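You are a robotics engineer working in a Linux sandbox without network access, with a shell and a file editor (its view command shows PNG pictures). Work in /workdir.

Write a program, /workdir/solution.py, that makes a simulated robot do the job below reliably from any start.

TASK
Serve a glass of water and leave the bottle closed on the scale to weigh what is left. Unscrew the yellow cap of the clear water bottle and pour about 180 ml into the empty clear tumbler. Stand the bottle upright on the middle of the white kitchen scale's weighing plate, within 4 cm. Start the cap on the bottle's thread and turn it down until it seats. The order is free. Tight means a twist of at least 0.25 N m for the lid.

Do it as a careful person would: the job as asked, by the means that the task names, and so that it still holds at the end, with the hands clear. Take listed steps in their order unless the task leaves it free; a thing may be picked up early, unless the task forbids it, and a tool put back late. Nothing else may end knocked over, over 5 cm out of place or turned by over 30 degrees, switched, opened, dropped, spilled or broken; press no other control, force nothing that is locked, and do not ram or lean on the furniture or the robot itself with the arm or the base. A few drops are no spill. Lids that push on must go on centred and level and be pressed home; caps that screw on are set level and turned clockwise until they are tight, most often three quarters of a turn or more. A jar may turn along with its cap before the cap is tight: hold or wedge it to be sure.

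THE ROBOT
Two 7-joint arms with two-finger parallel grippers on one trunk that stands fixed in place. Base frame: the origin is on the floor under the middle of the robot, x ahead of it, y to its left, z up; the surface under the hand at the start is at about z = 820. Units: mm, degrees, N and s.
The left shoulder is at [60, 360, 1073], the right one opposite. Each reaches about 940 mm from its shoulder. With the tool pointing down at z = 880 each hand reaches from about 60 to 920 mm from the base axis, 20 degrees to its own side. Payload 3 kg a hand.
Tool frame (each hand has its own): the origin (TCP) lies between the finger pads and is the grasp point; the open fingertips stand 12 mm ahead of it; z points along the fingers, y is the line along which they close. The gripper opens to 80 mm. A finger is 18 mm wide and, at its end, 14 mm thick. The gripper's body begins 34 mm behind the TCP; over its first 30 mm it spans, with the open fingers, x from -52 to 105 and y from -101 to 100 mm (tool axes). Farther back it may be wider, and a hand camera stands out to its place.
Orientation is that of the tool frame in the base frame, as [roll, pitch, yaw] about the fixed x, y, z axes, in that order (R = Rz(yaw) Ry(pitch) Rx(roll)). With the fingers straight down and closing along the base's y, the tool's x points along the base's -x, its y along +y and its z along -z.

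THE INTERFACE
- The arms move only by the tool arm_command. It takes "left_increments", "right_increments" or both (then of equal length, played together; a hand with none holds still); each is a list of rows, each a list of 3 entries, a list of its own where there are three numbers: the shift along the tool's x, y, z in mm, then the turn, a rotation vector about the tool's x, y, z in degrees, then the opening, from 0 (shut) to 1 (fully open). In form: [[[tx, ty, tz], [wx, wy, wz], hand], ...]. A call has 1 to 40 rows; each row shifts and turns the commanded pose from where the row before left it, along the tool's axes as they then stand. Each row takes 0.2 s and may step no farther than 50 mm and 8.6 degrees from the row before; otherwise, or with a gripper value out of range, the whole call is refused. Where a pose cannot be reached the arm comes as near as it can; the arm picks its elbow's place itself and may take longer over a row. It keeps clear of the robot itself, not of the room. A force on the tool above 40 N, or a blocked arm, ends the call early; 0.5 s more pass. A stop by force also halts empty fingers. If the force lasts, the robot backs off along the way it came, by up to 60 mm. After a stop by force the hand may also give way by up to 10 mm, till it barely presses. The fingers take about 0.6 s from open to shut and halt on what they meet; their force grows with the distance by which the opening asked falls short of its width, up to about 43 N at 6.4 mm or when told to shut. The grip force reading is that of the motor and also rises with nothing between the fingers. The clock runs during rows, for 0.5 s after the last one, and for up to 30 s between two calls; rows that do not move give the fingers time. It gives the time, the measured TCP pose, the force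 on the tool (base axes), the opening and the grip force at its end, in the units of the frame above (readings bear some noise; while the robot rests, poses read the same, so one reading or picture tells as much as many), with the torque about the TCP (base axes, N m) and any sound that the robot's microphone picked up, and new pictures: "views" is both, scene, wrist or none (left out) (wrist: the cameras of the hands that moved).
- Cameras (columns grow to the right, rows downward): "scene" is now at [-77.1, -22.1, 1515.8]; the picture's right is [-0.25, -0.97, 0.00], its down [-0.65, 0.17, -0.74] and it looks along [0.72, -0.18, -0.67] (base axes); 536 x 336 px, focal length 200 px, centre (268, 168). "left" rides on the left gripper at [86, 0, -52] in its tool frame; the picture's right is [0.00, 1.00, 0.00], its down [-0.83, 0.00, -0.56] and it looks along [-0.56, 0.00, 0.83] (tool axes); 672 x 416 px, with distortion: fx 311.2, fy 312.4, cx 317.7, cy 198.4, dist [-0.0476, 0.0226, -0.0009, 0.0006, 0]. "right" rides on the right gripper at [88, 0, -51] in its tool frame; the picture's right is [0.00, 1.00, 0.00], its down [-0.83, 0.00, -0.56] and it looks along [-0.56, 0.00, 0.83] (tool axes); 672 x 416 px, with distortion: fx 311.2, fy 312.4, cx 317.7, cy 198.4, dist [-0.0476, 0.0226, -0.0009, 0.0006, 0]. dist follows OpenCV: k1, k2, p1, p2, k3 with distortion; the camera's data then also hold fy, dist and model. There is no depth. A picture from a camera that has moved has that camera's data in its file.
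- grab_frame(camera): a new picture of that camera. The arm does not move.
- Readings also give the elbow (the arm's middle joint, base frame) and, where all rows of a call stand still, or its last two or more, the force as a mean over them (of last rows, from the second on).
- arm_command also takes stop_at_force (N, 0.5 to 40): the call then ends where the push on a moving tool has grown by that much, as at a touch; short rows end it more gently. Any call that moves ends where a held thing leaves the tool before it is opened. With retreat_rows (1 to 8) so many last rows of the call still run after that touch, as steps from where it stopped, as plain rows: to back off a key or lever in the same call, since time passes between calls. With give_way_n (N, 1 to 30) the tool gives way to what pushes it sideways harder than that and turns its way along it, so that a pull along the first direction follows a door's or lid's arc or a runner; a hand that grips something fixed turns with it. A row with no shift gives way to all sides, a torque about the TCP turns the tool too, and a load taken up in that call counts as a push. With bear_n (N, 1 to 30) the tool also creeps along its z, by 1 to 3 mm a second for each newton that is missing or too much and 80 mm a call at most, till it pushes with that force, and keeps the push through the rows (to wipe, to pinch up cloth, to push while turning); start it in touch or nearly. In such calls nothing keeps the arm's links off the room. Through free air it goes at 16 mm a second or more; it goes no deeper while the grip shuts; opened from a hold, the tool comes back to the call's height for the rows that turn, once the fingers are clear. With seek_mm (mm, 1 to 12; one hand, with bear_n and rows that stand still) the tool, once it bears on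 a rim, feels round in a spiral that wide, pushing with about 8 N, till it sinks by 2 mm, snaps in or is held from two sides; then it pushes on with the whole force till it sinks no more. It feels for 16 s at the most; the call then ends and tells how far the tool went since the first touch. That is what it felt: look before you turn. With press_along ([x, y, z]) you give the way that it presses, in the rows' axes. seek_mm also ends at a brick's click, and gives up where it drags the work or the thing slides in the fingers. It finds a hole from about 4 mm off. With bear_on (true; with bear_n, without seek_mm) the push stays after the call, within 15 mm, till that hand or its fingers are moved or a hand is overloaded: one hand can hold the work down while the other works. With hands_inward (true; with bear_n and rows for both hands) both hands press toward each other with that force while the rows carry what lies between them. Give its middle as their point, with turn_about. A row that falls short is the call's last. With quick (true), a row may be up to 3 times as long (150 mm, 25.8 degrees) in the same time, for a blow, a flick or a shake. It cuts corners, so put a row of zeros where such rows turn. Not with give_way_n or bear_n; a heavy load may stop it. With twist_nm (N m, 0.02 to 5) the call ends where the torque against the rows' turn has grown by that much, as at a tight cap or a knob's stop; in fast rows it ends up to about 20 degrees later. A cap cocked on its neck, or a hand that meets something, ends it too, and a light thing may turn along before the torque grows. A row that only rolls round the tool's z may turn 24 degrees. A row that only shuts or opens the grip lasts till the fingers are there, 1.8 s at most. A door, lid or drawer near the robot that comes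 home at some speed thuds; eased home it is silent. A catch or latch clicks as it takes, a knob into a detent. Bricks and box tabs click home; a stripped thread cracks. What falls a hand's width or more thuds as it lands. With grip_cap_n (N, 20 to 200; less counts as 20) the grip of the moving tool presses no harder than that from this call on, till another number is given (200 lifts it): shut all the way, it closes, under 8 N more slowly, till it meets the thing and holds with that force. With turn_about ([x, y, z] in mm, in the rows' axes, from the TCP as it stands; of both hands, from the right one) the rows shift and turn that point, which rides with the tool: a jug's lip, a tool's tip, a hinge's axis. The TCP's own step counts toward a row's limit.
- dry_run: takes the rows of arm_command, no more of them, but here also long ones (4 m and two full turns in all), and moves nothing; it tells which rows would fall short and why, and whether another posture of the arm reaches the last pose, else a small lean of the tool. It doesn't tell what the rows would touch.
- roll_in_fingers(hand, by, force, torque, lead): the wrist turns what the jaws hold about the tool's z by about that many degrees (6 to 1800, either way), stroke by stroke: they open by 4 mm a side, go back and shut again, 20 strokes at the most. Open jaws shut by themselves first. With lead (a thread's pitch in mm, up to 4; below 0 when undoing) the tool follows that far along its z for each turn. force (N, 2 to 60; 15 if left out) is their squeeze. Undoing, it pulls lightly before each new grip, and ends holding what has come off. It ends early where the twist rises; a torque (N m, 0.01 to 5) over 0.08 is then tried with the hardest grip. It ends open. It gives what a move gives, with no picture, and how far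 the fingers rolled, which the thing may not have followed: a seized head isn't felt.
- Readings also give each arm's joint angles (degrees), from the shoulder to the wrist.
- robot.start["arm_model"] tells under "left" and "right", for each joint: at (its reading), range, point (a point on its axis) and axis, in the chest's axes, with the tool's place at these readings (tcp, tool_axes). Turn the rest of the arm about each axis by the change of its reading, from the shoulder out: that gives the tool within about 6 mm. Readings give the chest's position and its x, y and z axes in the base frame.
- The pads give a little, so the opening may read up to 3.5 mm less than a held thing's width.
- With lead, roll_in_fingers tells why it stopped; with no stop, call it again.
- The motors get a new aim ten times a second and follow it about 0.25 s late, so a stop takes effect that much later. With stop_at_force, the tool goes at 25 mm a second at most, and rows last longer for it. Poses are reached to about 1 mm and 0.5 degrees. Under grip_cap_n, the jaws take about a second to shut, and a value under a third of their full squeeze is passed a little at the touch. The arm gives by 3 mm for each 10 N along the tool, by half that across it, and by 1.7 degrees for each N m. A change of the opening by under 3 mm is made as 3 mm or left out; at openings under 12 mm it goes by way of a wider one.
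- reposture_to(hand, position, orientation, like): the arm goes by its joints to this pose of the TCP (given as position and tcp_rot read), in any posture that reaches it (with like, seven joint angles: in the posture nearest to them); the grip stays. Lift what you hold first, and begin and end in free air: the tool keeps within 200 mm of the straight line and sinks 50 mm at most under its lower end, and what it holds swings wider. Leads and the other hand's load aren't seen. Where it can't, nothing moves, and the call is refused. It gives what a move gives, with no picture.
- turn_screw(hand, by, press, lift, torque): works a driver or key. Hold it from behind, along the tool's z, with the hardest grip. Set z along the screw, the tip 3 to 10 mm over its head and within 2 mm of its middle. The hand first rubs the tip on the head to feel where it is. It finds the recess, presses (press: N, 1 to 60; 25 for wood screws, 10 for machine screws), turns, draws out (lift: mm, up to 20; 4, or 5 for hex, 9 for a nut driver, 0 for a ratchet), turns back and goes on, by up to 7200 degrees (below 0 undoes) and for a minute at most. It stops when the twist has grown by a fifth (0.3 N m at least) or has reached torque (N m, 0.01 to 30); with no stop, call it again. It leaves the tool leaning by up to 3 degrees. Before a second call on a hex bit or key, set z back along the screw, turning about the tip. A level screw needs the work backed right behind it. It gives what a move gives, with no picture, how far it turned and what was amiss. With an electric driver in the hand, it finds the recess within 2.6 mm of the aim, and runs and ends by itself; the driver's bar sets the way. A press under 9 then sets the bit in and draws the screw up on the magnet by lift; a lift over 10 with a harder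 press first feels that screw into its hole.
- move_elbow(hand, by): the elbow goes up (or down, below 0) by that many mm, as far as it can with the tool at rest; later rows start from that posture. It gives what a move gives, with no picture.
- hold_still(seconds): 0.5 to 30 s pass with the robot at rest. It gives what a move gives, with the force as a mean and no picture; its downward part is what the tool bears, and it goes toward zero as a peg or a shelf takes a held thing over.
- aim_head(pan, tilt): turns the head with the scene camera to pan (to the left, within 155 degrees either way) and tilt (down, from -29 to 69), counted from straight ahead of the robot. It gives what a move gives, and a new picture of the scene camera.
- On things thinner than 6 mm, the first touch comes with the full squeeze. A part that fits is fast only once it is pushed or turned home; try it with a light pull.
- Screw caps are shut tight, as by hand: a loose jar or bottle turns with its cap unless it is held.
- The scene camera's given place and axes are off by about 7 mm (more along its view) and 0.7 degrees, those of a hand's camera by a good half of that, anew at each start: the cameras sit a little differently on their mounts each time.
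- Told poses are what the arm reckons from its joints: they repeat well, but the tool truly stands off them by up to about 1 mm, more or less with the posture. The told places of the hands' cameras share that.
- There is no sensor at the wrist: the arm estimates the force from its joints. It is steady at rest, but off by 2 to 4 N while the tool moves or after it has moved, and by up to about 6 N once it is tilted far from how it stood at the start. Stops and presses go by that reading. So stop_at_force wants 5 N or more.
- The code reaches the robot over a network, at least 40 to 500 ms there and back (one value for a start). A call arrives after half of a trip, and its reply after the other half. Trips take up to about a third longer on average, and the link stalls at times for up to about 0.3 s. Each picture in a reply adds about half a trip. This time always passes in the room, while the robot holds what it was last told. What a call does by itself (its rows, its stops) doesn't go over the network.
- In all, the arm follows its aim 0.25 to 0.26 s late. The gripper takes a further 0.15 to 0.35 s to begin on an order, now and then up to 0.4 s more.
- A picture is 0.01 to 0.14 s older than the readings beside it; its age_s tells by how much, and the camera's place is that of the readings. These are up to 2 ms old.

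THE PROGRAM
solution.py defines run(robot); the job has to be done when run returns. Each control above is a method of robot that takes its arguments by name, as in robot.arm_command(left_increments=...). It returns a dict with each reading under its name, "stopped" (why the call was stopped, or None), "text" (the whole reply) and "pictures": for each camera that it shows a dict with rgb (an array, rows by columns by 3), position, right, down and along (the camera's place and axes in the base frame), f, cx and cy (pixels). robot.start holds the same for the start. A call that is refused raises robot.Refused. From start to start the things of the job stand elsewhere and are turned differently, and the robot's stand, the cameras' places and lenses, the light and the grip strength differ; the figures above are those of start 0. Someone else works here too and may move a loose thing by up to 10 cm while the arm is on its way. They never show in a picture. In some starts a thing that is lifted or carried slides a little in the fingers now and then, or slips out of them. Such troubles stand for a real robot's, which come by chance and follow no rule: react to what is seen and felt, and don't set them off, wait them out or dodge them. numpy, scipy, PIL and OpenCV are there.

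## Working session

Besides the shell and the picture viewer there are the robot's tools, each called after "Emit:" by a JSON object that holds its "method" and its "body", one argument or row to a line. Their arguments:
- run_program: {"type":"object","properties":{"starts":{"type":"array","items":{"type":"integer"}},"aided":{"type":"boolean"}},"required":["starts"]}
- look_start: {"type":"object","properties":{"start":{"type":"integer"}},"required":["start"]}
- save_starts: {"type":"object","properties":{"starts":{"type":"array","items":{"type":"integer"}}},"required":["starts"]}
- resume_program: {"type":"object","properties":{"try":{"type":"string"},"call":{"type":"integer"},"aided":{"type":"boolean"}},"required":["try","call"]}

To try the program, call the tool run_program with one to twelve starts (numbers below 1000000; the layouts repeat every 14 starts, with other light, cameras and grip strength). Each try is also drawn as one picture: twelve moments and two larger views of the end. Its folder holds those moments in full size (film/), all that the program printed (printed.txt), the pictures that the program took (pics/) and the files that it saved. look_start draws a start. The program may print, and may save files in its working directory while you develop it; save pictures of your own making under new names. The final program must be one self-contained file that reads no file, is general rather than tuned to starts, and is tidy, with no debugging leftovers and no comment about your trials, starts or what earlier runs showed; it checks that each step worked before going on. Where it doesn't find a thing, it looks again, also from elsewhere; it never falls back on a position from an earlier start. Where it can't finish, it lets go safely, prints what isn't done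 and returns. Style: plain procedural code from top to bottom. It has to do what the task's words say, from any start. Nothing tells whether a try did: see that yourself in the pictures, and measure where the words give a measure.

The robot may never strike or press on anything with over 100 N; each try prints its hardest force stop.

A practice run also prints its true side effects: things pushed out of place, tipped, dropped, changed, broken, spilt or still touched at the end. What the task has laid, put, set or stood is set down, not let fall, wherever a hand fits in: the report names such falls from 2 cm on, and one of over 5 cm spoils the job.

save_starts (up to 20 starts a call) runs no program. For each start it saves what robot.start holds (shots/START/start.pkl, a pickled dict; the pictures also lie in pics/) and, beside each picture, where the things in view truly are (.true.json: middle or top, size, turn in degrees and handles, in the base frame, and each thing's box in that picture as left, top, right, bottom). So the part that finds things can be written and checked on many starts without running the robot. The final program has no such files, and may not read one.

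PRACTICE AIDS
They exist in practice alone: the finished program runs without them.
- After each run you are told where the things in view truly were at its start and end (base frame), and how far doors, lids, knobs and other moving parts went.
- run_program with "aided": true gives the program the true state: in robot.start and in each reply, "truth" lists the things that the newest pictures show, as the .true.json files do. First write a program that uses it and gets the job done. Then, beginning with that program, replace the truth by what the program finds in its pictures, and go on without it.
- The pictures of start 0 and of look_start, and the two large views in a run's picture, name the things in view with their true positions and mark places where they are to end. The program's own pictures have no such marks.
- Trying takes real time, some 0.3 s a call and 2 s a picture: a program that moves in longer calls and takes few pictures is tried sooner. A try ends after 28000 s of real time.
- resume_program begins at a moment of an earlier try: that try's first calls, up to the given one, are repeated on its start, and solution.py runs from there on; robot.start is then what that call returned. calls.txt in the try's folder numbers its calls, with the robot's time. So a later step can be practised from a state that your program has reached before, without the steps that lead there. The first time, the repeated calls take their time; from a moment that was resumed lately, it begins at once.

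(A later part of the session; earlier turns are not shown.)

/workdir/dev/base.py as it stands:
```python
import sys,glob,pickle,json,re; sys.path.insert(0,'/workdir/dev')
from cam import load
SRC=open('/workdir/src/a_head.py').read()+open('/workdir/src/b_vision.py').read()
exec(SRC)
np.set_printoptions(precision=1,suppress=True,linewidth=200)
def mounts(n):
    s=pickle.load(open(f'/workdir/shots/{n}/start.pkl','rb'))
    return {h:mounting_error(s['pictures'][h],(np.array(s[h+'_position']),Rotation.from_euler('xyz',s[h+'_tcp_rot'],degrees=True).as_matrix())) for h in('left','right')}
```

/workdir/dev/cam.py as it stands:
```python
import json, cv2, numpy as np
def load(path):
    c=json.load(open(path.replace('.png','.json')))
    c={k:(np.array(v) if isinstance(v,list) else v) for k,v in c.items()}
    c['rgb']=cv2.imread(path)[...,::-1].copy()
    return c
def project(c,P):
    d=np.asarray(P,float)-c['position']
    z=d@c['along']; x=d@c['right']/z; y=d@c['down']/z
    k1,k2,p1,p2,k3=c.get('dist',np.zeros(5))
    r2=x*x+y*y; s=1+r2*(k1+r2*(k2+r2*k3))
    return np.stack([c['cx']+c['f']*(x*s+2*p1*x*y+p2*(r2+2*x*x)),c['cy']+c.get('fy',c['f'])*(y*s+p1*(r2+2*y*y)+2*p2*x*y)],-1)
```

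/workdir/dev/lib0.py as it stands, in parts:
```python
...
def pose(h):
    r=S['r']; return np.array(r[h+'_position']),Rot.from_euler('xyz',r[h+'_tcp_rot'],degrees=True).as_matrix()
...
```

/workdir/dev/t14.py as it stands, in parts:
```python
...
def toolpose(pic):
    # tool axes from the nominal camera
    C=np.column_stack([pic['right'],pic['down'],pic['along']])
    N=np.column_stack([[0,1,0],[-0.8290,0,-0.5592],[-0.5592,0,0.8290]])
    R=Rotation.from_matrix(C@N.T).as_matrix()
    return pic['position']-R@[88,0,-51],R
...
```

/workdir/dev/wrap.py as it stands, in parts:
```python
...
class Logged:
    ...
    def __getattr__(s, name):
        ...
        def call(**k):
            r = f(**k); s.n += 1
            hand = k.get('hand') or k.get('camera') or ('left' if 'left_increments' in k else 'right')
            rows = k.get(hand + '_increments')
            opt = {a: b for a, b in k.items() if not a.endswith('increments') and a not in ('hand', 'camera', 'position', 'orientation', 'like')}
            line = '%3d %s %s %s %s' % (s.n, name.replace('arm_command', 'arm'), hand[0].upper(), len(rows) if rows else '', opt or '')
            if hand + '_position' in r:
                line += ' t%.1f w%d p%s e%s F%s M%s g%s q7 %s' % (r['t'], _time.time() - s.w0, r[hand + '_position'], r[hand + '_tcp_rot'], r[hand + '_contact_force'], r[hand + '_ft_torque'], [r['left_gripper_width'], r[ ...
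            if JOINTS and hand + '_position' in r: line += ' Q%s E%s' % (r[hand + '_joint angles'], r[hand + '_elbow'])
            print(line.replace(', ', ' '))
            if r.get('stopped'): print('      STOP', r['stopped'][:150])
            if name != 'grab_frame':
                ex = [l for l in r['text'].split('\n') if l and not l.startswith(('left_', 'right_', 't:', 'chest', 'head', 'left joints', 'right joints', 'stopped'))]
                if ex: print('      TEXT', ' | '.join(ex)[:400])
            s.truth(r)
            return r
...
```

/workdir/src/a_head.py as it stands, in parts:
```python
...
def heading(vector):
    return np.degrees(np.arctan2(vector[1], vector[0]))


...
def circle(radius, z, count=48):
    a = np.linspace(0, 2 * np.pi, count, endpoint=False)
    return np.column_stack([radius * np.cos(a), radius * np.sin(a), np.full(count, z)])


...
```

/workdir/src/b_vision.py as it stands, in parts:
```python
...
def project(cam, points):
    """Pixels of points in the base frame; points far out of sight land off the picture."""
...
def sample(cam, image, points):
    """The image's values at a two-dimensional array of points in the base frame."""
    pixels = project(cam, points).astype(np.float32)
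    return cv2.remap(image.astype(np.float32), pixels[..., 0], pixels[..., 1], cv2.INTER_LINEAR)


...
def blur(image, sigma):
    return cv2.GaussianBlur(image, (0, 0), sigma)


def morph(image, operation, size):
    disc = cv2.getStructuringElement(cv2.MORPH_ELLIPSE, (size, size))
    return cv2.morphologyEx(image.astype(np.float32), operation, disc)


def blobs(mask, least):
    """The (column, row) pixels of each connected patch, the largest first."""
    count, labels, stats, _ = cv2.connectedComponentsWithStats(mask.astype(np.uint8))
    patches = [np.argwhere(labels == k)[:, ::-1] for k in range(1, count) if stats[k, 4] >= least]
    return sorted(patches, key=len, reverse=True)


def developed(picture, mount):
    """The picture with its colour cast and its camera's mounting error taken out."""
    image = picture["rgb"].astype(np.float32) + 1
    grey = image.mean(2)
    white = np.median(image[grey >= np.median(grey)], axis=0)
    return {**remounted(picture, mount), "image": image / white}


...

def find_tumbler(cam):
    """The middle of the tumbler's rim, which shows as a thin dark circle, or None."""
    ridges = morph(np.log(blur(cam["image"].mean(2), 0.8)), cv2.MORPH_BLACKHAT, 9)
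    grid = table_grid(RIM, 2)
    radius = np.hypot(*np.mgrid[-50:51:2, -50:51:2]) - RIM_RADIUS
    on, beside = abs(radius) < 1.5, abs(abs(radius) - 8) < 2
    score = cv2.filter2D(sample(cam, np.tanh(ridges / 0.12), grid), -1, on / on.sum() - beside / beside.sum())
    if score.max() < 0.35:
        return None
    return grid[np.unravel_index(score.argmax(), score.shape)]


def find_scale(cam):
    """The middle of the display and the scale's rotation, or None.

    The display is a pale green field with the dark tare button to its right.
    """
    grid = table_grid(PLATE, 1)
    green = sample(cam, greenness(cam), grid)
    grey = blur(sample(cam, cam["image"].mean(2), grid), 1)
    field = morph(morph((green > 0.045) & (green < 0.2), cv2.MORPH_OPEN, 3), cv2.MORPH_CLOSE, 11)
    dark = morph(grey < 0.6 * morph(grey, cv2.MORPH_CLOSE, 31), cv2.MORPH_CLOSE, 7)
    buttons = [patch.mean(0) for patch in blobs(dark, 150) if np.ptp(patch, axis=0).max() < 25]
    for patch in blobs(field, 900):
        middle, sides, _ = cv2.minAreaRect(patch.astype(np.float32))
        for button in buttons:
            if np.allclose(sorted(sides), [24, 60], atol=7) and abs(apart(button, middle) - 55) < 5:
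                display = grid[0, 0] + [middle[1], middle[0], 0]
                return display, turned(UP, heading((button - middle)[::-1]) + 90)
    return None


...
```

View /workdir/z.png

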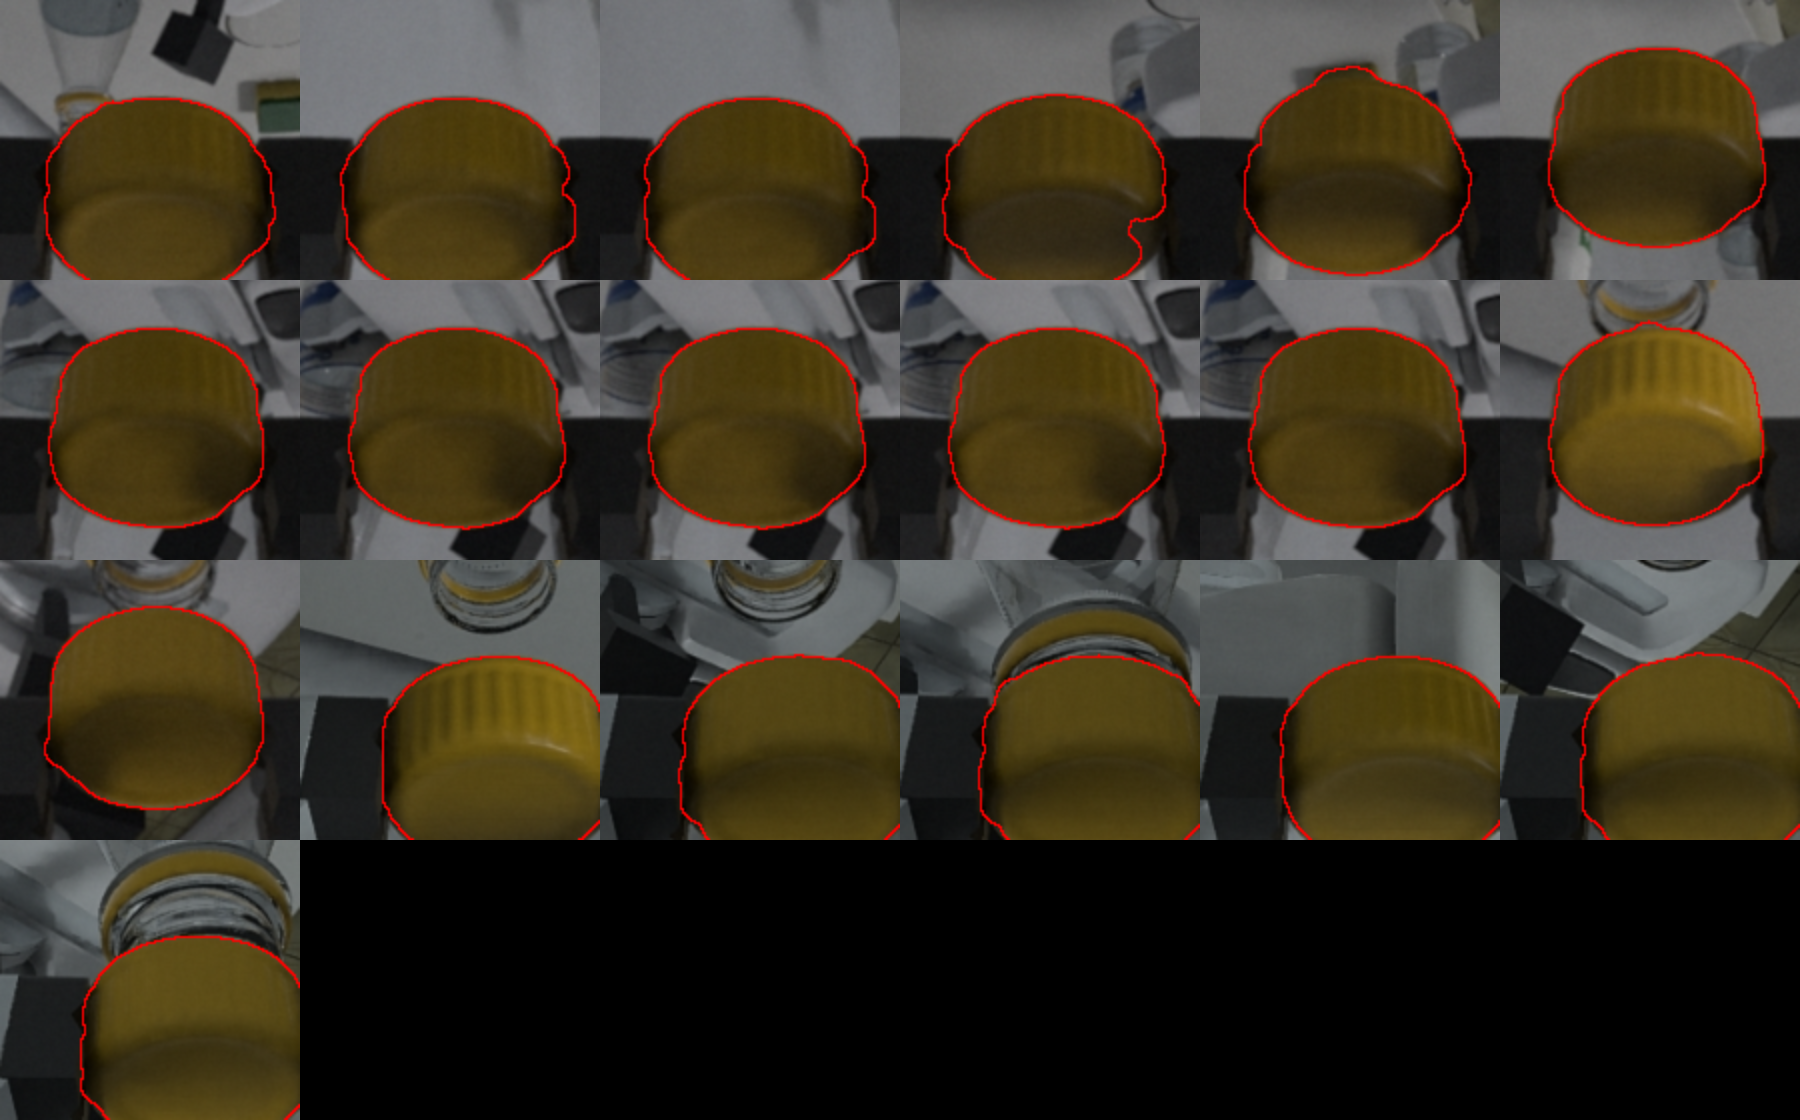

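```bash
cd /workdir; cat > dev/t15.py <<'EOF'
exec(open('/workdir/dev/base.py').read())
exec(open('/workdir/dev/t14.py').read().split("def toolpose")[1].split("IM=[]")[0].join(["def toolpose",""]))
np.set_printoptions(precision=2)
a=np.radians(np.r_[30:151:10,210:331:10]); ways=np.array([np.cos(a),np.sin(a)])
def reach(cam):
    r,g,b=blur(cam['image'],0.8).transpose(2,0,1)
    tint=r-b
    mask=(tint>0.45*morph(tint,cv2.MORPH_DILATE,7))&(b<0.7*r)&(tint>0.05)
    patch=blobs(morph(morph(mask,cv2.MORPH_CLOSE,5),cv2.MORPH_OPEN,41),3000)[0]
    return (patch@ways).max(0)
D=[]
for n,fs,true in ((22,sorted(glob.glob('runs/012*/pics/*right.png')),[0,0,0]),(22,sorted(glob.glob('runs/011*/pics/*right.png'))[3:],[4.1,0,6]),(0,sorted(glob.glob('runs/007*/pics/*right.png'))[:3]+sorted(glob.glob('runs/005*/pics/*right.png'))[:3],[0,0,0])):
    M=mounts(n)
    for f in fs:
        pic=load(f); cam=developed(pic,M['right']); D.append((f,cam,toolpose(pic),reach(cam),np.array(true)))
def shape(p): return np.vstack([circle(p[0],p[2]),circle(p[0],p[3]+2),circle(p[1],p[3])])
def res(p,d,cam,pose,r): return (project(cam,pose[0]+(shape(p)+d)@pose[1].T)@ways).max(0)-r
f=least_squares(lambda p:np.concatenate([res(p,t+[0,-0.3,0],c,po,r) for _,c,po,r,t in D]),[15.5,14,11,-2],loss='soft_l1'); print(f.x,np.sqrt(np.mean(f.fun**2)))
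for p in (f.x,[15.5,14,11,-2]):
  print(p)
  for nm,c,po,r,t in D[::2]:
    g=least_squares(lambda d:res(p,d,c,po,r),[0,0,0],loss='soft_l1'); print(nm[-26:],g.x,g.x-t,np.sqrt(np.mean(g.fun**2)).round(2))
EOF
python dev/t15.py
cat > dev/t16.py <<'EOF'
exec(open('/workdir/dev/base.py').read())
L=[(22,'runs/011_start22/pics/%03d_left.png'%k,v) for k,v in ((72,421),(119,407),(158,355),(190,300),(222,259),(253,227),(283,193),(314,193))]
L+=[(22,'runs/012_start22/pics/086_left.png',421),(22,'runs/009_start22/pics/028_left.png',427),(1,'runs/008_start1/pics/029_left.png',427),(12,'runs/008_start12/pics/029_left.png',427),(0,'runs/003_start0/pics/018_right.png',427),(0,'runs/005_start0/pics/118_right.png',265)]
ims=[]
for n,f,v in L:
    cam=developed(load(f),mounts(n)['left' if 'left' in f else 'right'])
    sc=find_scale(cam); print(f,v,sc and (sc[0],round(heading(sc[1][:,0]),1)))
    if not sc: continue
    u,w=np.meshgrid(np.arange(36,-36,-0.2),np.arange(16,-16,-0.2))
    P=sc[0]+np.stack([w,u,0*u],-1)@sc[1].T
    im=sample(cam,cam['image'],P); ims.append(np.clip(im*255,0,255).astype(np.uint8)[...,::-1])
ims+=[ims[0]*0]*(-len(ims)%4)
cv2.imwrite('z.png',np.vstack([np.hstack(ims[i:i+4]) for i in range(0,len(ims),4)]))
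EOF
python dev/t16.py
```

```text
[15.96 13.95 13.3   0.36] 1.4288243533703806
[15.96 13.95 13.3   0.36]
start22/pics/069_right.png [-0.52 -0.29  0.8 ] [-0.52 -0.29  0.8 ] 0.49
start22/pics/102_right.png [-0.73 -0.25  0.94] [-0.73 -0.25  0.94] 0.32
start22/pics/109_right.png [-0.41 -0.26  0.76] [-0.41 -0.26  0.76] 0.47
start22/pics/113_right.png [ 4.38 -0.36  5.72] [ 0.28 -0.36 -0.28] 0.51
start22/pics/142_right.png [ 4.02 -0.29  6.13] [-0.08 -0.29  0.13] 0.29
start22/pics/153_right.png [ 4.39 -0.31  5.75] [ 0.29 -0.31 -0.25] 0.45
start22/pics/176_right.png [ 3.98 -0.32  6.22] [-0.12 -0.32  0.22] 0.35
start22/pics/206_right.png [ 3.99 -0.3   6.14] [-0.11 -0.3   0.14] 0.3
start22/pics/216_right.png [ 4.45 -0.33  5.72] [ 0.35 -0.33 -0.28] 0.4
start22/pics/239_right.png [ 4.17 -0.32  6.03] [ 0.07 -0.32  0.03] 0.29
start22/pics/268_right.png [ 4.   -0.31  6.15] [-0.1  -0.31  0.15] 0.3
start22/pics/278_right.png [ 4.42 -0.32  5.75] [ 0.32 -0.32 -0.25] 0.46
start22/pics/296_right.png [ 4.96 -0.41  5.24] [ 0.86 -0.41 -0.76] 0.47
_start0/pics/119_right.png [ 0.4  -0.41 -1.24] [ 0.4  -0.41 -1.24] 0.85
_start0/pics/118_right.png [-0.24 -0.41 -0.97] [-0.24 -0.41 -0.97] 0.67
_start0/pics/124_right.png [ 0.12 -0.5  -1.2 ] [ 0.12 -0.5  -1.2 ] 0.41
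[15.5, 14, 11, -2]
start22/pics/069_right.png [ 0.62 -0.34  2.57] [ 0.62 -0.34  2.57] 0.74
start22/pics/102_right.png [ 0.44 -0.28  2.69] [ 0.44 -0.28  2.69] 0.55
start22/pics/109_right.png [ 0.71 -0.28  2.54] [ 0.71 -0.28  2.54] 0.69
start22/pics/113_right.png [ 5.64 -0.39  7.27] [ 1.54 -0.39  1.27] 0.44
start22/pics/142_right.png [ 5.25 -0.32  7.71] [ 1.15 -0.32  1.71] 0.52
start22/pics/153_right.png [ 5.64 -0.32  7.31] [ 1.54 -0.32  1.31] 0.48
start22/pics/176_right.png [ 5.24 -0.34  7.77] [ 1.14 -0.34  1.77] 0.4
start22/pics/206_right.png [ 5.22 -0.32  7.72] [ 1.12 -0.32  1.72] 0.53
start22/pics/216_right.png [ 5.69 -0.35  7.28] [ 1.59 -0.35  1.28] 0.5
start22/pics/239_right.png [ 5.39 -0.33  7.62] [ 1.29 -0.33  1.62] 0.47
start22/pics/268_right.png [ 5.24 -0.33  7.72] [ 1.14 -0.33  1.72] 0.49
start22/pics/278_right.png [ 5.66 -0.33  7.32] [ 1.56 -0.33  1.32] 0.51
start22/pics/296_right.png [ 6.13 -0.45  6.87] [ 2.03 -0.45  0.87] 0.32
_start0/pics/119_right.png [ 1.58 -0.51  0.52] [ 1.58 -0.51  0.52] 0.76
_start0/pics/118_right.png [ 0.81 -0.54  0.88] [ 0.81 -0.54  0.88] 0.88
_start0/pics/124_right.png [ 1.24 -0.61  0.59] [ 1.24 -0.61  0.59] 0.58
runs/011_start22/pics/072_left.png 421 (array([ 641.5, -177. ,  838. ]), np.float64(1.0))
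runs/011_start22/pics/119_left.png 407 (array([ 642.5, -176. ,  838. ]), np.float64(0.3))
runs/011_start22/pics/158_left.png 355 (array([ 642., -177.,  838.]), np.float64(0.4))
runs/011_start22/pics/190_left.png 300 (array([ 642. , -176.5,  838. ]), np.float64(0.3))
runs/011_start22/pics/222_left.png 259 (array([ 642. , -176.5,  838. ]), np.float64(0.5))
runs/011_start22/pics/253_left.png 227 (array([ 641.5, -176.5,  838. ]), np.float64(0.7))
runs/011_start22/pics/283_left.png 193 (array([ 642.5, -177. ,  838. ]), np.float64(0.1))
runs/011_start22/pics/314_left.png 193 (array([ 642. , -176.5,  838. ]), np.float64(0.5))
runs/012_start22/pics/086_left.png 421 (array([ 641.5, -177. ,  838. ]), np.float64(1.0))
runs/009_start22/pics/028_left.png 427 (array([ 642., -176.,  838.]), np.float64(0.8))
runs/008_start1/pics/029_left.png 427 (array([ 644.5, -228.5,  838. ]), np.float64(-0.0))
runs/008_start12/pics/029_left.png 427 (array([ 645. , -177.5,  838. ]), np.float64(0.0))
runs/003_start0/pics/018_right.png 427 (array([ 643.5, -179.5,  838. ]), np.float64(0.4))
runs/005_start0/pics/118_right.png 265 (array([ 643.5, -180.5,  838. ]), np.float64(0.7))
```

View /workdir/z.png

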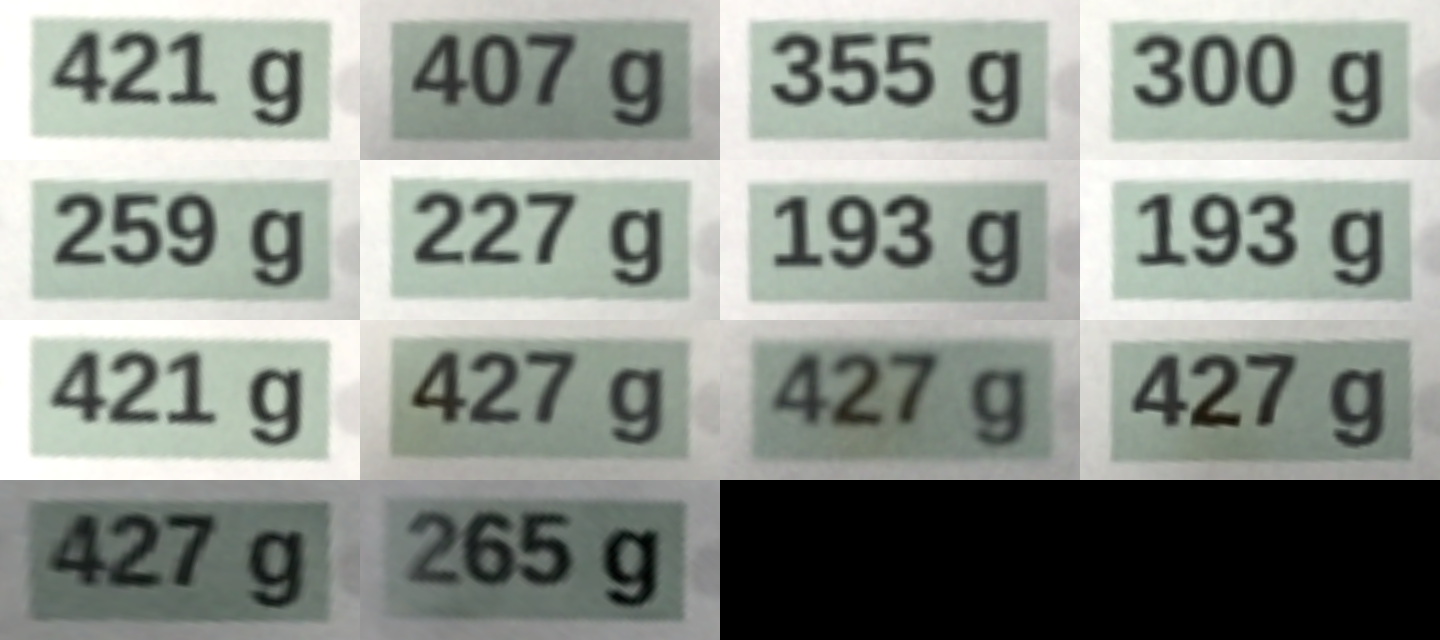

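```bash
cd /workdir; cut -c1-220 runs/007_start0/printed.txt | tail -60; cat > dev/t17.py <<'EOF'
import numpy as np
z,x,y=np.meshgrid(np.arange(0.5,213,1),np.arange(-32,32.1,1),np.arange(-32,32.1,1),indexing='ij')
def model(R,head,m0):
    r=np.interp(z,[0,8,133,192,213],[R-6,R,R,11,11]); inside=np.hypot(x,y)<r
    Z,X=z[inside],x[inside]
    return lambda t:m0+((Z-213)*np.cos(np.radians(t))+(X+11)*np.sin(np.radians(t))<head).sum()/1000
T=[79.1,82.2,84.7,86.4,88.1,90.3]; W=[407,355,300,259,227,193]
for R,head,m0 in((31,3,28),(31,5,25),(31.3,2,40),(31.5,4,22)):
    f=model(R,head,m0); print(R,head,m0,[round(f(t)-w) for t,w in zip(T,W)],{t:round(f(t)) for t in (50,60,65,70,73,76,78,92,94,96,98,100,104)})
EOF
python dev/t17.py
```

```text
    TRUE water bottle {'centre': [748.0, -179.0, 945.0], 'yaw': -109.0, 'tilt': 0, 'foot_top_z': [838.0, 1051.0]}
    TRUE lid {'centre': [747.0, -181.0, 1091.0], 'yaw': -103.0, 'tilt': 0, 'foot_top_z': [1085.0, 1098.0]}
## go t 234.3 wall 10:01 stopped None
    right [747.4, -178.6, 1066.5] [179.9, -0.1, 20.3] F [-1.8, 0.2, 0.7] M [-0.03, -0.22, -0.04] w 30.4 42.7 q [-8.7, 34.3, 32.9, 75.6, -18.6, 75.2, -176.0]
## go t 236.9 wall 10:05 stopped stopped in row 9 (right hand): the force on the tool changed by as much as was asked; the commanded pose now lies on the row's line, as far along as the tool got
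    right [747.9, -179.3, 1054.8] [179.8, -0.1, 20.3] F [0.7, -0.3, 3.5] M [-0.06, 0.15, 0.06] w 30.4 42.7 q [-8.9, 34.6, 32.7, 76.9, -18.9, 73.8, -175.9]
    TEXT ["stopped in row 9 (right hand): the force on the tool changed by as much as was asked; the commanded pose now lies on the row's line, as far along as the tool got"]
   picture took 1.2
    TRUE water bottle {'centre': [749.0, -179.0, 945.0], 'yaw': -109.0, 'tilt': 0, 'foot_top_z': [838.0, 1051.0]}
    TRUE lid {'centre': [748.0, -179.0, 1051.0], 'yaw': -102.0, 'tilt': 0, 'foot_top_z': [1045.0, 1058.0]}
## press t 238.3 wall 10:08 stopped None
    right [747.9, -179.3, 1054.8] [179.8, -0.1, 20.3] F [0.7, -0.3, 4.5] M [-0.06, 0.15, 0.06] w 30.4 42.2 q [-8.9, 34.6, 32.7, 76.9, -18.9, 73.8, -175.9]
## turn 29 t 239.8 wall 10:11 stopped None
    right [747.9, -179.3, 1054.4] [179.9, -0.2, -9.2] F [-1.7, 1.2, 2.8] M [0.02, -0.18, 0.01] w 30.4 42.5 q [-5.7, 33.5, 28.1, 77.1, -16.0, 73.1, -147.8]
## turn 29 t 241.5 wall 10:14 stopped None
    right [748.1, -179.2, 1054.0] [-180.0, -0.2, -37.9] F [0.9, 0.6, 5.5] M [-0.17, 0.17, 0.01] w 30.4 42.4 q [-2.6, 32.7, 23.7, 77.1, -13.3, 72.7, -120.5]
## turn 29 t 243.0 wall 10:17 stopped None
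    right [748.1, -179.0, 1053.7] [-179.9, -0.2, -67.1] F [-0.8, -0.4, 3.9] M [0.01, -0.26, 0.07] w 30.4 42.7 q [0.6, 32.0, 19.2, 77.4, -10.8, 72.2, -92.5]
## turn 29 t 244.7 wall 10:20 stopped None
    right [747.6, -179.0, 1053.6] [-179.7, -0.2, -96.2] F [1.3, -0.9, 0.2] M [0.04, -0.13, -0.06] w 30.4 42.0 q [3.8, 31.3, 14.8, 77.7, -8.4, 71.8, -64.6]
## turn 29 t 246.2 wall 10:23 stopped None
    right [747.9, -179.3, 1053.4] [-179.9, -0.1, -125.2] F [2.4, -0.3, 2.3] M [-0.02, 0.07, 0.05] w 30.4 42.2 q [6.9, 31.3, 10.6, 77.3, -5.9, 72.0, -37.0]
## turn 29 t 247.8 wall 10:26 stopped None
    right [747.8, -179.2, 1053.1] [-179.8, 0.0, -154.0] F [0.8, 0.8, 3.6] M [-0.1, -0.07, 0.1] w 30.4 42.8 q [10.1, 30.9, 6.3, 77.5, -3.6, 71.7, -9.4]
## turn 29 t 249.4 wall 10:29 stopped None
    right [747.9, -179.5, 1052.8] [-179.9, 0.1, 177.2] F [0.3, 0.6, 3.0] M [-0.11, -0.09, 0.09] w 30.4 42.4 q [13.2, 30.8, 2.1, 77.6, -1.2, 71.6, 18.2]
## turn 29 t 251.0 wall 10:32 stopped None
    right [747.7, -179.5, 1052.4] [180.0, 0.2, 148.2] F [0.1, 1.0, 2.1] M [-0.03, -0.19, 0.16] w 30.4 42.8 q [16.4, 30.6, -2.2, 77.9, 1.0, 71.3, 46.0]
## turn 29 t 252.5 wall 10:36 stopped None
    right [747.6, -179.7, 1052.1] [179.9, 0.2, 119.7] F [1.3, -0.2, 3.7] M [-0.07, -0.07, 0.32] w 30.4 42.3 q [19.5, 30.7, -6.4, 78.0, 3.2, 71.3, 73.3]
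## turn 29 t 253.9 wall 10:39 stopped stopped in row 4 (right hand): the torque grew by the amount asked; the commanded pose is now the measured one
    right [747.9, -180.0, 1052.4] [179.8, 0.3, 105.9] F [-0.1, -0.3, 2.2] M [0.18, -0.23, 0.01] w 30.4 42.5 q [21.0, 30.9, -8.4, 77.9, 4.3, 71.4, 86.5]
    TEXT ['stopped in row 4 (right hand): the torque grew by the amount asked; the commanded pose is now the measured one']
   picture took 1.4
    TRUE water bottle {'centre': [749.0, -179.0, 945.0], 'yaw': -117.0, 'tilt': 1, 'foot_top_z': [838.0, 1052.0]}
    TRUE lid {'centre': [748.0, -179.0, 1049.0], 'yaw': -16.0, 'tilt': 1, 'foot_top_z': [1042.0, 1055.0]}
## still t 255.6 wall 10:43 stopped None
    left [742.7, -178.4, 933.1] [170.8, -88.2, -6.5] F [-1.8, -1.8, -2.1] M [0.4, 0.38, 0.0] w 59.0 43.6 q [33.4, 56.5, 11.9, 72.0, -145.4, 46.1, -35.3]
    right [748.1, -179.7, 1052.1] [179.7, 0.3, 105.9] F [1.1, -0.8, 0.2] M [0.09, -0.34, -0.04] w 30.4 42.1 q [21.1, 30.8, -8.4, 78.0, 4.2, 71.1, 86.5]
   picture took 1.3
    TRUE water bottle {'centre': [749.0, -180.0, 945.0], 'yaw': -117.0, 'tilt': 1, 'foot_top_z': [838.0, 1052.0]}
    TRUE lid {'centre': [748.0, -179.0, 1048.0], 'yaw': -16.0, 'tilt': 1, 'foot_top_z': [1042.0, 1055.0]}
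## turn 4 t 257.3 wall 10:46 stopped None
    left [742.9, -178.5, 933.3] [168.7, -88.1, -5.3] F [-0.8, -1.4, -0.6] M [0.3, 0.56, -0.46] w 58.5 42.2 q [33.2, 56.4, 11.8, 72.1, -146.4, 45.3, -34.6]
    right [747.6, -179.3, 1052.1] [179.6, 0.4, 102.9] F [1.2, -1.3, 1.0] M [0.04, -0.16, 0.49] w 30.4 42.3 q [21.5, 30.7, -8.9, 78.2, 4.4, 71.0, 89.6]
## turn 4 t 258.5 wall 10:49 stopped None
    left [743.0, -178.5, 933.3] [168.5, -88.0, -5.2] F [-0.2, -0.9, -0.9] M [0.3, 0.59, -0.59] w 58.5 41.8 q [33.2, 56.4, 11.8, 72.0, -146.4, 45.2, -34.6]
    right [747.8, -179.3, 1052.1] [179.6, 0.4, 99.0] F [-0.4, -3.0, -0.7] M [0.13, -0.24, 0.58] w 30.4 41.9 q [21.9, 30.9, -9.4, 78.0, 4.7, 71.2, 93.2]
## turn 4 t 259.7 wall 10:51 stopped None
    left [742.7, -178.7, 933.2] [166.7, -88.1, -4.1] F [-1.4, -0.7, -0.8] M [0.28, 0.52, -0.9] w 58.2 40.0 q [33.1, 56.3, 11.8, 72.1, -147.4, 44.8, -33.8]
    right [747.9, -179.6, 1052.1] [179.7, 0.4, 95.8] F [1.3, -2.4, -0.4] M [-0.03, -0.17, 0.9] w 30.4 42.2 q [22.2, 31.0, -9.9, 77.9, 4.9, 71.3, 96.3]
   picture took 1.2
    TRUE water bottle {'centre': [749.0, -180.0, 945.0], 'yaw': -122.0, 'tilt': 1, 'foot_top_z': [838.0, 1052.0]}
    TRUE lid {'centre': [748.0, -179.0, 1048.0], 'yaw': -26.0, 'tilt': 1, 'foot_top_z': [1042.0, 1055.0]}
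## grip t 261.5 wall 10:55 stopped None
    left [743.5, -178.4, 933.2] [171.2, -88.1, -7.0] F [1.1, -1.1, -0.4] M [0.49, 0.61, -0.2] w 58.2 40.6 q [33.3, 56.6, 11.9, 71.8, -145.3, 45.8, -35.5]
    right [748.0, -179.3, 1051.9] [179.9, 0.3, 94.3] F [-1.7, -2.6, -0.4] M [0.24, -0.12, 0.0] w 44.5 0.0 q [22.3, 31.2, -10.1, 77.6, 5.1, 71.7, 97.8]
   picture took 1.1
    TRUE water bottle {'centre': [750.0, -180.0, 945.0], 'yaw': -120.0, 'tilt': 0, 'foot_top_z': [838.0, 1051.0]}
    TRUE lid {'centre': [750.0, -179.0, 1048.0], 'yaw': -24.0, 'tilt': 0, 'foot_top_z': [1041.0, 1055.0]}
31 3 28 [14, 8, 8, 10, 2, -13] {50: 515, 60: 512, 65: 508, 70: 494, 73: 480, 76: 458, 78: 437, 92: 143, 94: 103, 96: 71, 98: 50, 100: 39, 104: 29}
31 5 25 [28, 26, 26, 28, 21, 5] {50: 513, 60: 511, 65: 508, 70: 498, 73: 486, 76: 466, 78: 448, 92: 160, 94: 118, 96: 83, 98: 58, 100: 43, 104: 29}
31.3 2 40 [26, 17, 16, 17, 9, -7] {50: 538, 60: 535, 65: 529, 70: 513, 73: 497, 76: 474, 78: 450, 92: 149, 94: 110, 96: 78, 98: 59, 100: 49, 104: 41}
31.5 4 22 [31, 24, 23, 24, 16, -1] {50: 528, 60: 526, 65: 522, 70: 509, 73: 495, 76: 473, 78: 453, 92: 153, 94: 112, 96: 77, 98: 52, 100: 38, 104: 25}
```

```bash
cd /workdir; cat > dev/t18.py <<'EOF'
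exec(open('/workdir/dev/base.py').read())
L=[(22,'runs/011_start22/pics/%03d_left.png'%k,v) for k,v in ((72,421),(119,407),(158,355),(190,300),(222,259),(253,227),(283,193),(314,193))]
L+=[(22,'runs/012_start22/pics/086_left.png',421),(22,'runs/009_start22/pics/028_left.png',427),(1,'runs/008_start1/pics/029_left.png',427),(12,'runs/008_start12/pics/029_left.png',427),(0,'runs/003_start0/pics/018_right.png',427),(0,'runs/005_start0/pics/118_right.png',265)]
exec(open('dev/more_digits.py').read())
S={d:[] for d in range(10)}
for n,f,v in L:
    cam=developed(load(f),np.zeros(6))
    sc=find_scale(cam)
    for k,ch in enumerate(str(v)):
        u,w=np.meshgrid(25.6-11*k-(np.arange(32)+0.5)*11/32,9.9-(np.arange(44)+0.5)*11/32)
        im=sample(cam,cam['image'][...,1],sc[0]+np.stack([w,u,0*u],-1)@sc[1].T)
        im=(np.percentile(im,90)-im)/(np.percentile(im,90)-np.percentile(im,5)); S[int(ch)].append(np.clip(im,0,1))
T={d:np.mean(S[d],0) for d in S if S[d]}
if 8 not in T: T[8]=np.hstack([T[3][:,:15:-1],T[3][:,16:]])
out=[]
for d in range(10):
    t=cv2.resize(T[d],(8,11),interpolation=cv2.INTER_AREA); t=np.clip(np.round(t/t.max()*9.4-0.4),0,9).astype(int)
    print('    "%s",'%' '.join(''.join(map(str,r)) for r in t)); out.append(np.vstack([T[d],cv2.resize(t.astype(np.float32)/9,(32,44))]))
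cv2.imwrite('z.png',cv2.resize(np.hstack(out)*255,None,fx=4,fy=4))
EOF
echo "" > dev/more_digits.py; python dev/t18.py
```

```text
    "00022100 02688730 05854871 18710593 28600495 39600495 39600495 38710494 27821693 04976971 01577620",
    "00145200 03699400 16679400 12159300 00059300 00059400 00059400 00059300 02269521 16789874 03444443",
    "01234210 14888851 27744783 13201684 00003883 00037841 01478411 13773001 37852111 49988774 25566653",
    "00244200 15888850 38734882 13201782 00034861 00179830 00035871 12100594 48511694 17977972 02566520",
    "00013420 00037851 00268961 01476861 03654861 15623861 48524872 59878996 24346974 00013862 00002431",
    "02333320 27988762 27832220 28710000 38867630 38977982 13211595 00000496 36512695 27977972 02577520",
    "01231000 27888501 68637731 77200212 87444101 98789722 87326951 86104961 88215963 59768841 14787500",
    "13334432 27888984 12234783 00003861 00016830 00048500 00278300 00497100 01595000 01694000 01452000",
    "00244200 05888850 28844882 28711782 16844861 03899830 17855871 49500594 49611694 27977972 02566520",
    "00344200 05877840 28722771 39500593 39500694 17855894 03676794 01111593 16623872 16888840 01465300",[ WARN:0@4.347] global loadsave.cpp:1063 imwrite_ Unsupported depth image for selected encoder is fallbacked to CV_8U.
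```

View /workdir/z.png

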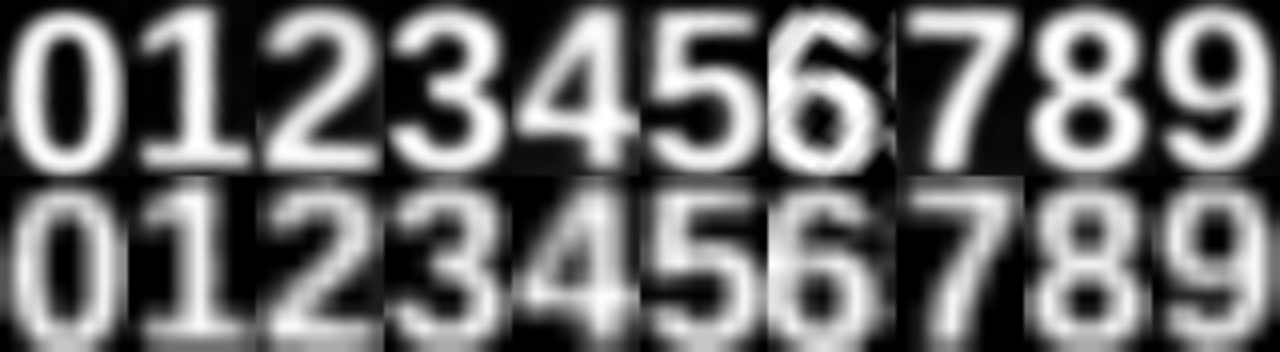

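```bash
cd /workdir; cat > dev/t19.py <<'EOF'
exec(open('/workdir/dev/base.py').read())
SRC2=SRC.split('def find_tumbler')[1].split('def find_scale')[0].replace("    if score.max() < 0.35:\n        return None\n","").replace("return grid[np.unravel_index(score.argmax(), score.shape)]","return grid[np.unravel_index(score.argmax(), score.shape)][:2], round(float(score.max()),2)")
exec('def ft'+SRC2)
for d,n in (('008_start1',1),('008_start12',12),('009_start22',22),('011_start22',22),('012_start22',22),('005_start0',0),('007_start0',0)):
    M=mounts(n); print(d)
    print('; '.join('%s %s %s'%(f[-13:-4].strip('/'),*ft(developed(load(f),M['left' if 'left' in f else 'right']))) for f in sorted(glob.glob(f'runs/{d}/pics/*t.png'))))
EOF
python dev/t19.py
```

```text
008_start1
000_left [884.   4.] 0.63; 000_right [882.   0.] 0.53; 004_left [890.   2.] 0.7; 005_right [886.   0.] 0.64; 012_left [908. 372.] 0.24; 014_left [962. 638.] 0.26; 016_right [886.   2.] 0.33; 023_right [ 810. -112.] 0.28; 029_left [890.   4.] 0.51
008_start12
000_left [610. 196.] 0.88; 000_right [608. 196.] 0.63; 004_left [606. 200.] 0.66; 005_right [610. 198.] 0.63; 012_left [1004.  638.] 0.17; 014_left [794. 224.] 0.22; 016_right [608. 198.] 0.28; 023_right [798. -58.] 0.29; 029_left [ 798. -202.] 0.39
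009_start22
000_left [648. -14.] 0.75; 000_right [646. -16.] 0.87; 004_left [816. 118.] 0.33; 005_right [646. -16.] 0.82; 010_left [814. 134.] 0.2; 012_left [942.  78.] 0.22; 022_right [650. -20.] 0.69; 028_left [646. -10.] 0.61; 031_left [ 878. -272.] 0.23; 034_left [1028. -164.] 0.22; 038_left [ 776. -156.] 0.24; 041_left [646. -12.] 0.36; 047_right [650. -16.] 0.81; 050_right [ 736. -262.] 0.24
011_start22
072_left [646. -10.] 0.84; 075_left [ 780. -174.] 0.33; 080_left [ 782. -178.] 0.24; 082_left [ 980. -172.] 0.24; 094_right [576.  66.] 0.7; 101_right [576.  66.] 0.84; 103_right [576.  66.] 0.84; 113_right [822. -44.] 0.29; 119_left [ 812. -190.] 0.37; 122_left [ 784. -184.] 0.25; 124_left [1026. -244.] 0.4; 135_right [608. -20.] 0.79; 142_right [608. -22.] 0.82; 144_right [608. -22.] 0.8; 153_right [ 530. -144.] 0.23; 158_left [606. -14.] 0.53; 162_left [ 878. -188.] 0.26; 164_left [ 784. -178.] 0.39; 174_right [608. -22.] 0.79; 176_right [608. -22.] 0.8; 185_right [ 530. -142.] 0.22; 190_left [606. -14.] 0.51; 194_left [ 882. -188.] 0.25; 196_left [1038. -172.] 0.3; 206_right [608. -22.] 0.78; 208_right [608. -22.] 0.79; 216_right [ 532. -218.] 0.22; 222_left [606. -14.] 0.49; 225_left [ 880. -272.] 0.24; 227_left [1024. -170.] 0.27; 237_right [608. -22.] 0.76; 239_right [608. -22.] 0.76; 247_right [ 532. -142.] 0.22; 253_left [606. -14.] 0.54; 256_left [ 880. -272.] 0.24; 258_left [1026. -170.] 0.29; 268_right [608. -22.] 0.75; 270_right [608. -22.] 0.73; 278_right [624. -56.] 0.29; 283_left [606. -14.] 0.46; 286_left [ 878. -194.] 0.25; 288_left [1020. -174.] 0.34; 294_right [608. -18.] 0.46; 296_right [610. -14.] 0.67; 314_left [606. -14.] 0.49
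012_start22
068_left [828. -14.] 0.15; 069_right [650. -20.] 0.48; 071_right [648. -20.] 0.67; 082_left [ 870. -116.] 0.28; 086_left [646. -10.] 0.86; 091_left [ 762. -136.] 0.3; 094_left [646. -12.] 0.85; 098_left [1038.   28.] 0.19; 101_left [646. -14.] 0.24; 102_right [ 736. -114.] 0.32; 104_left [646. -12.] 0.23; 105_right [ 876. -352.] 0.24; 108_left [998.  60.] 0.19; 109_right [ 876. -352.] 0.24; 118_left [680. 192.] 0.19; 119_right [ 876. -350.] 0.24
005_start0
118_right [1038.  344.] 0.22; 121_right [ 604. -242.] 0.24; 124_right [ 500. -214.] 0.31; 131_right [ 718. -272.] 0.24; 143_right [ 722. -272.] 0.31; 145_right [ 794. -302.] 0.3
007_start0
117_right [826.  82.] 0.81; 119_right [ 640. -440.] 0.33; 122_right [ 500. -190.] 0.27; 136_right [ 798. -312.] 0.25; 138_right [ 798. -312.] 0.25; 142_right [ 532. -338.] 0.27; 144_right [ 532. -338.] 0.31
```

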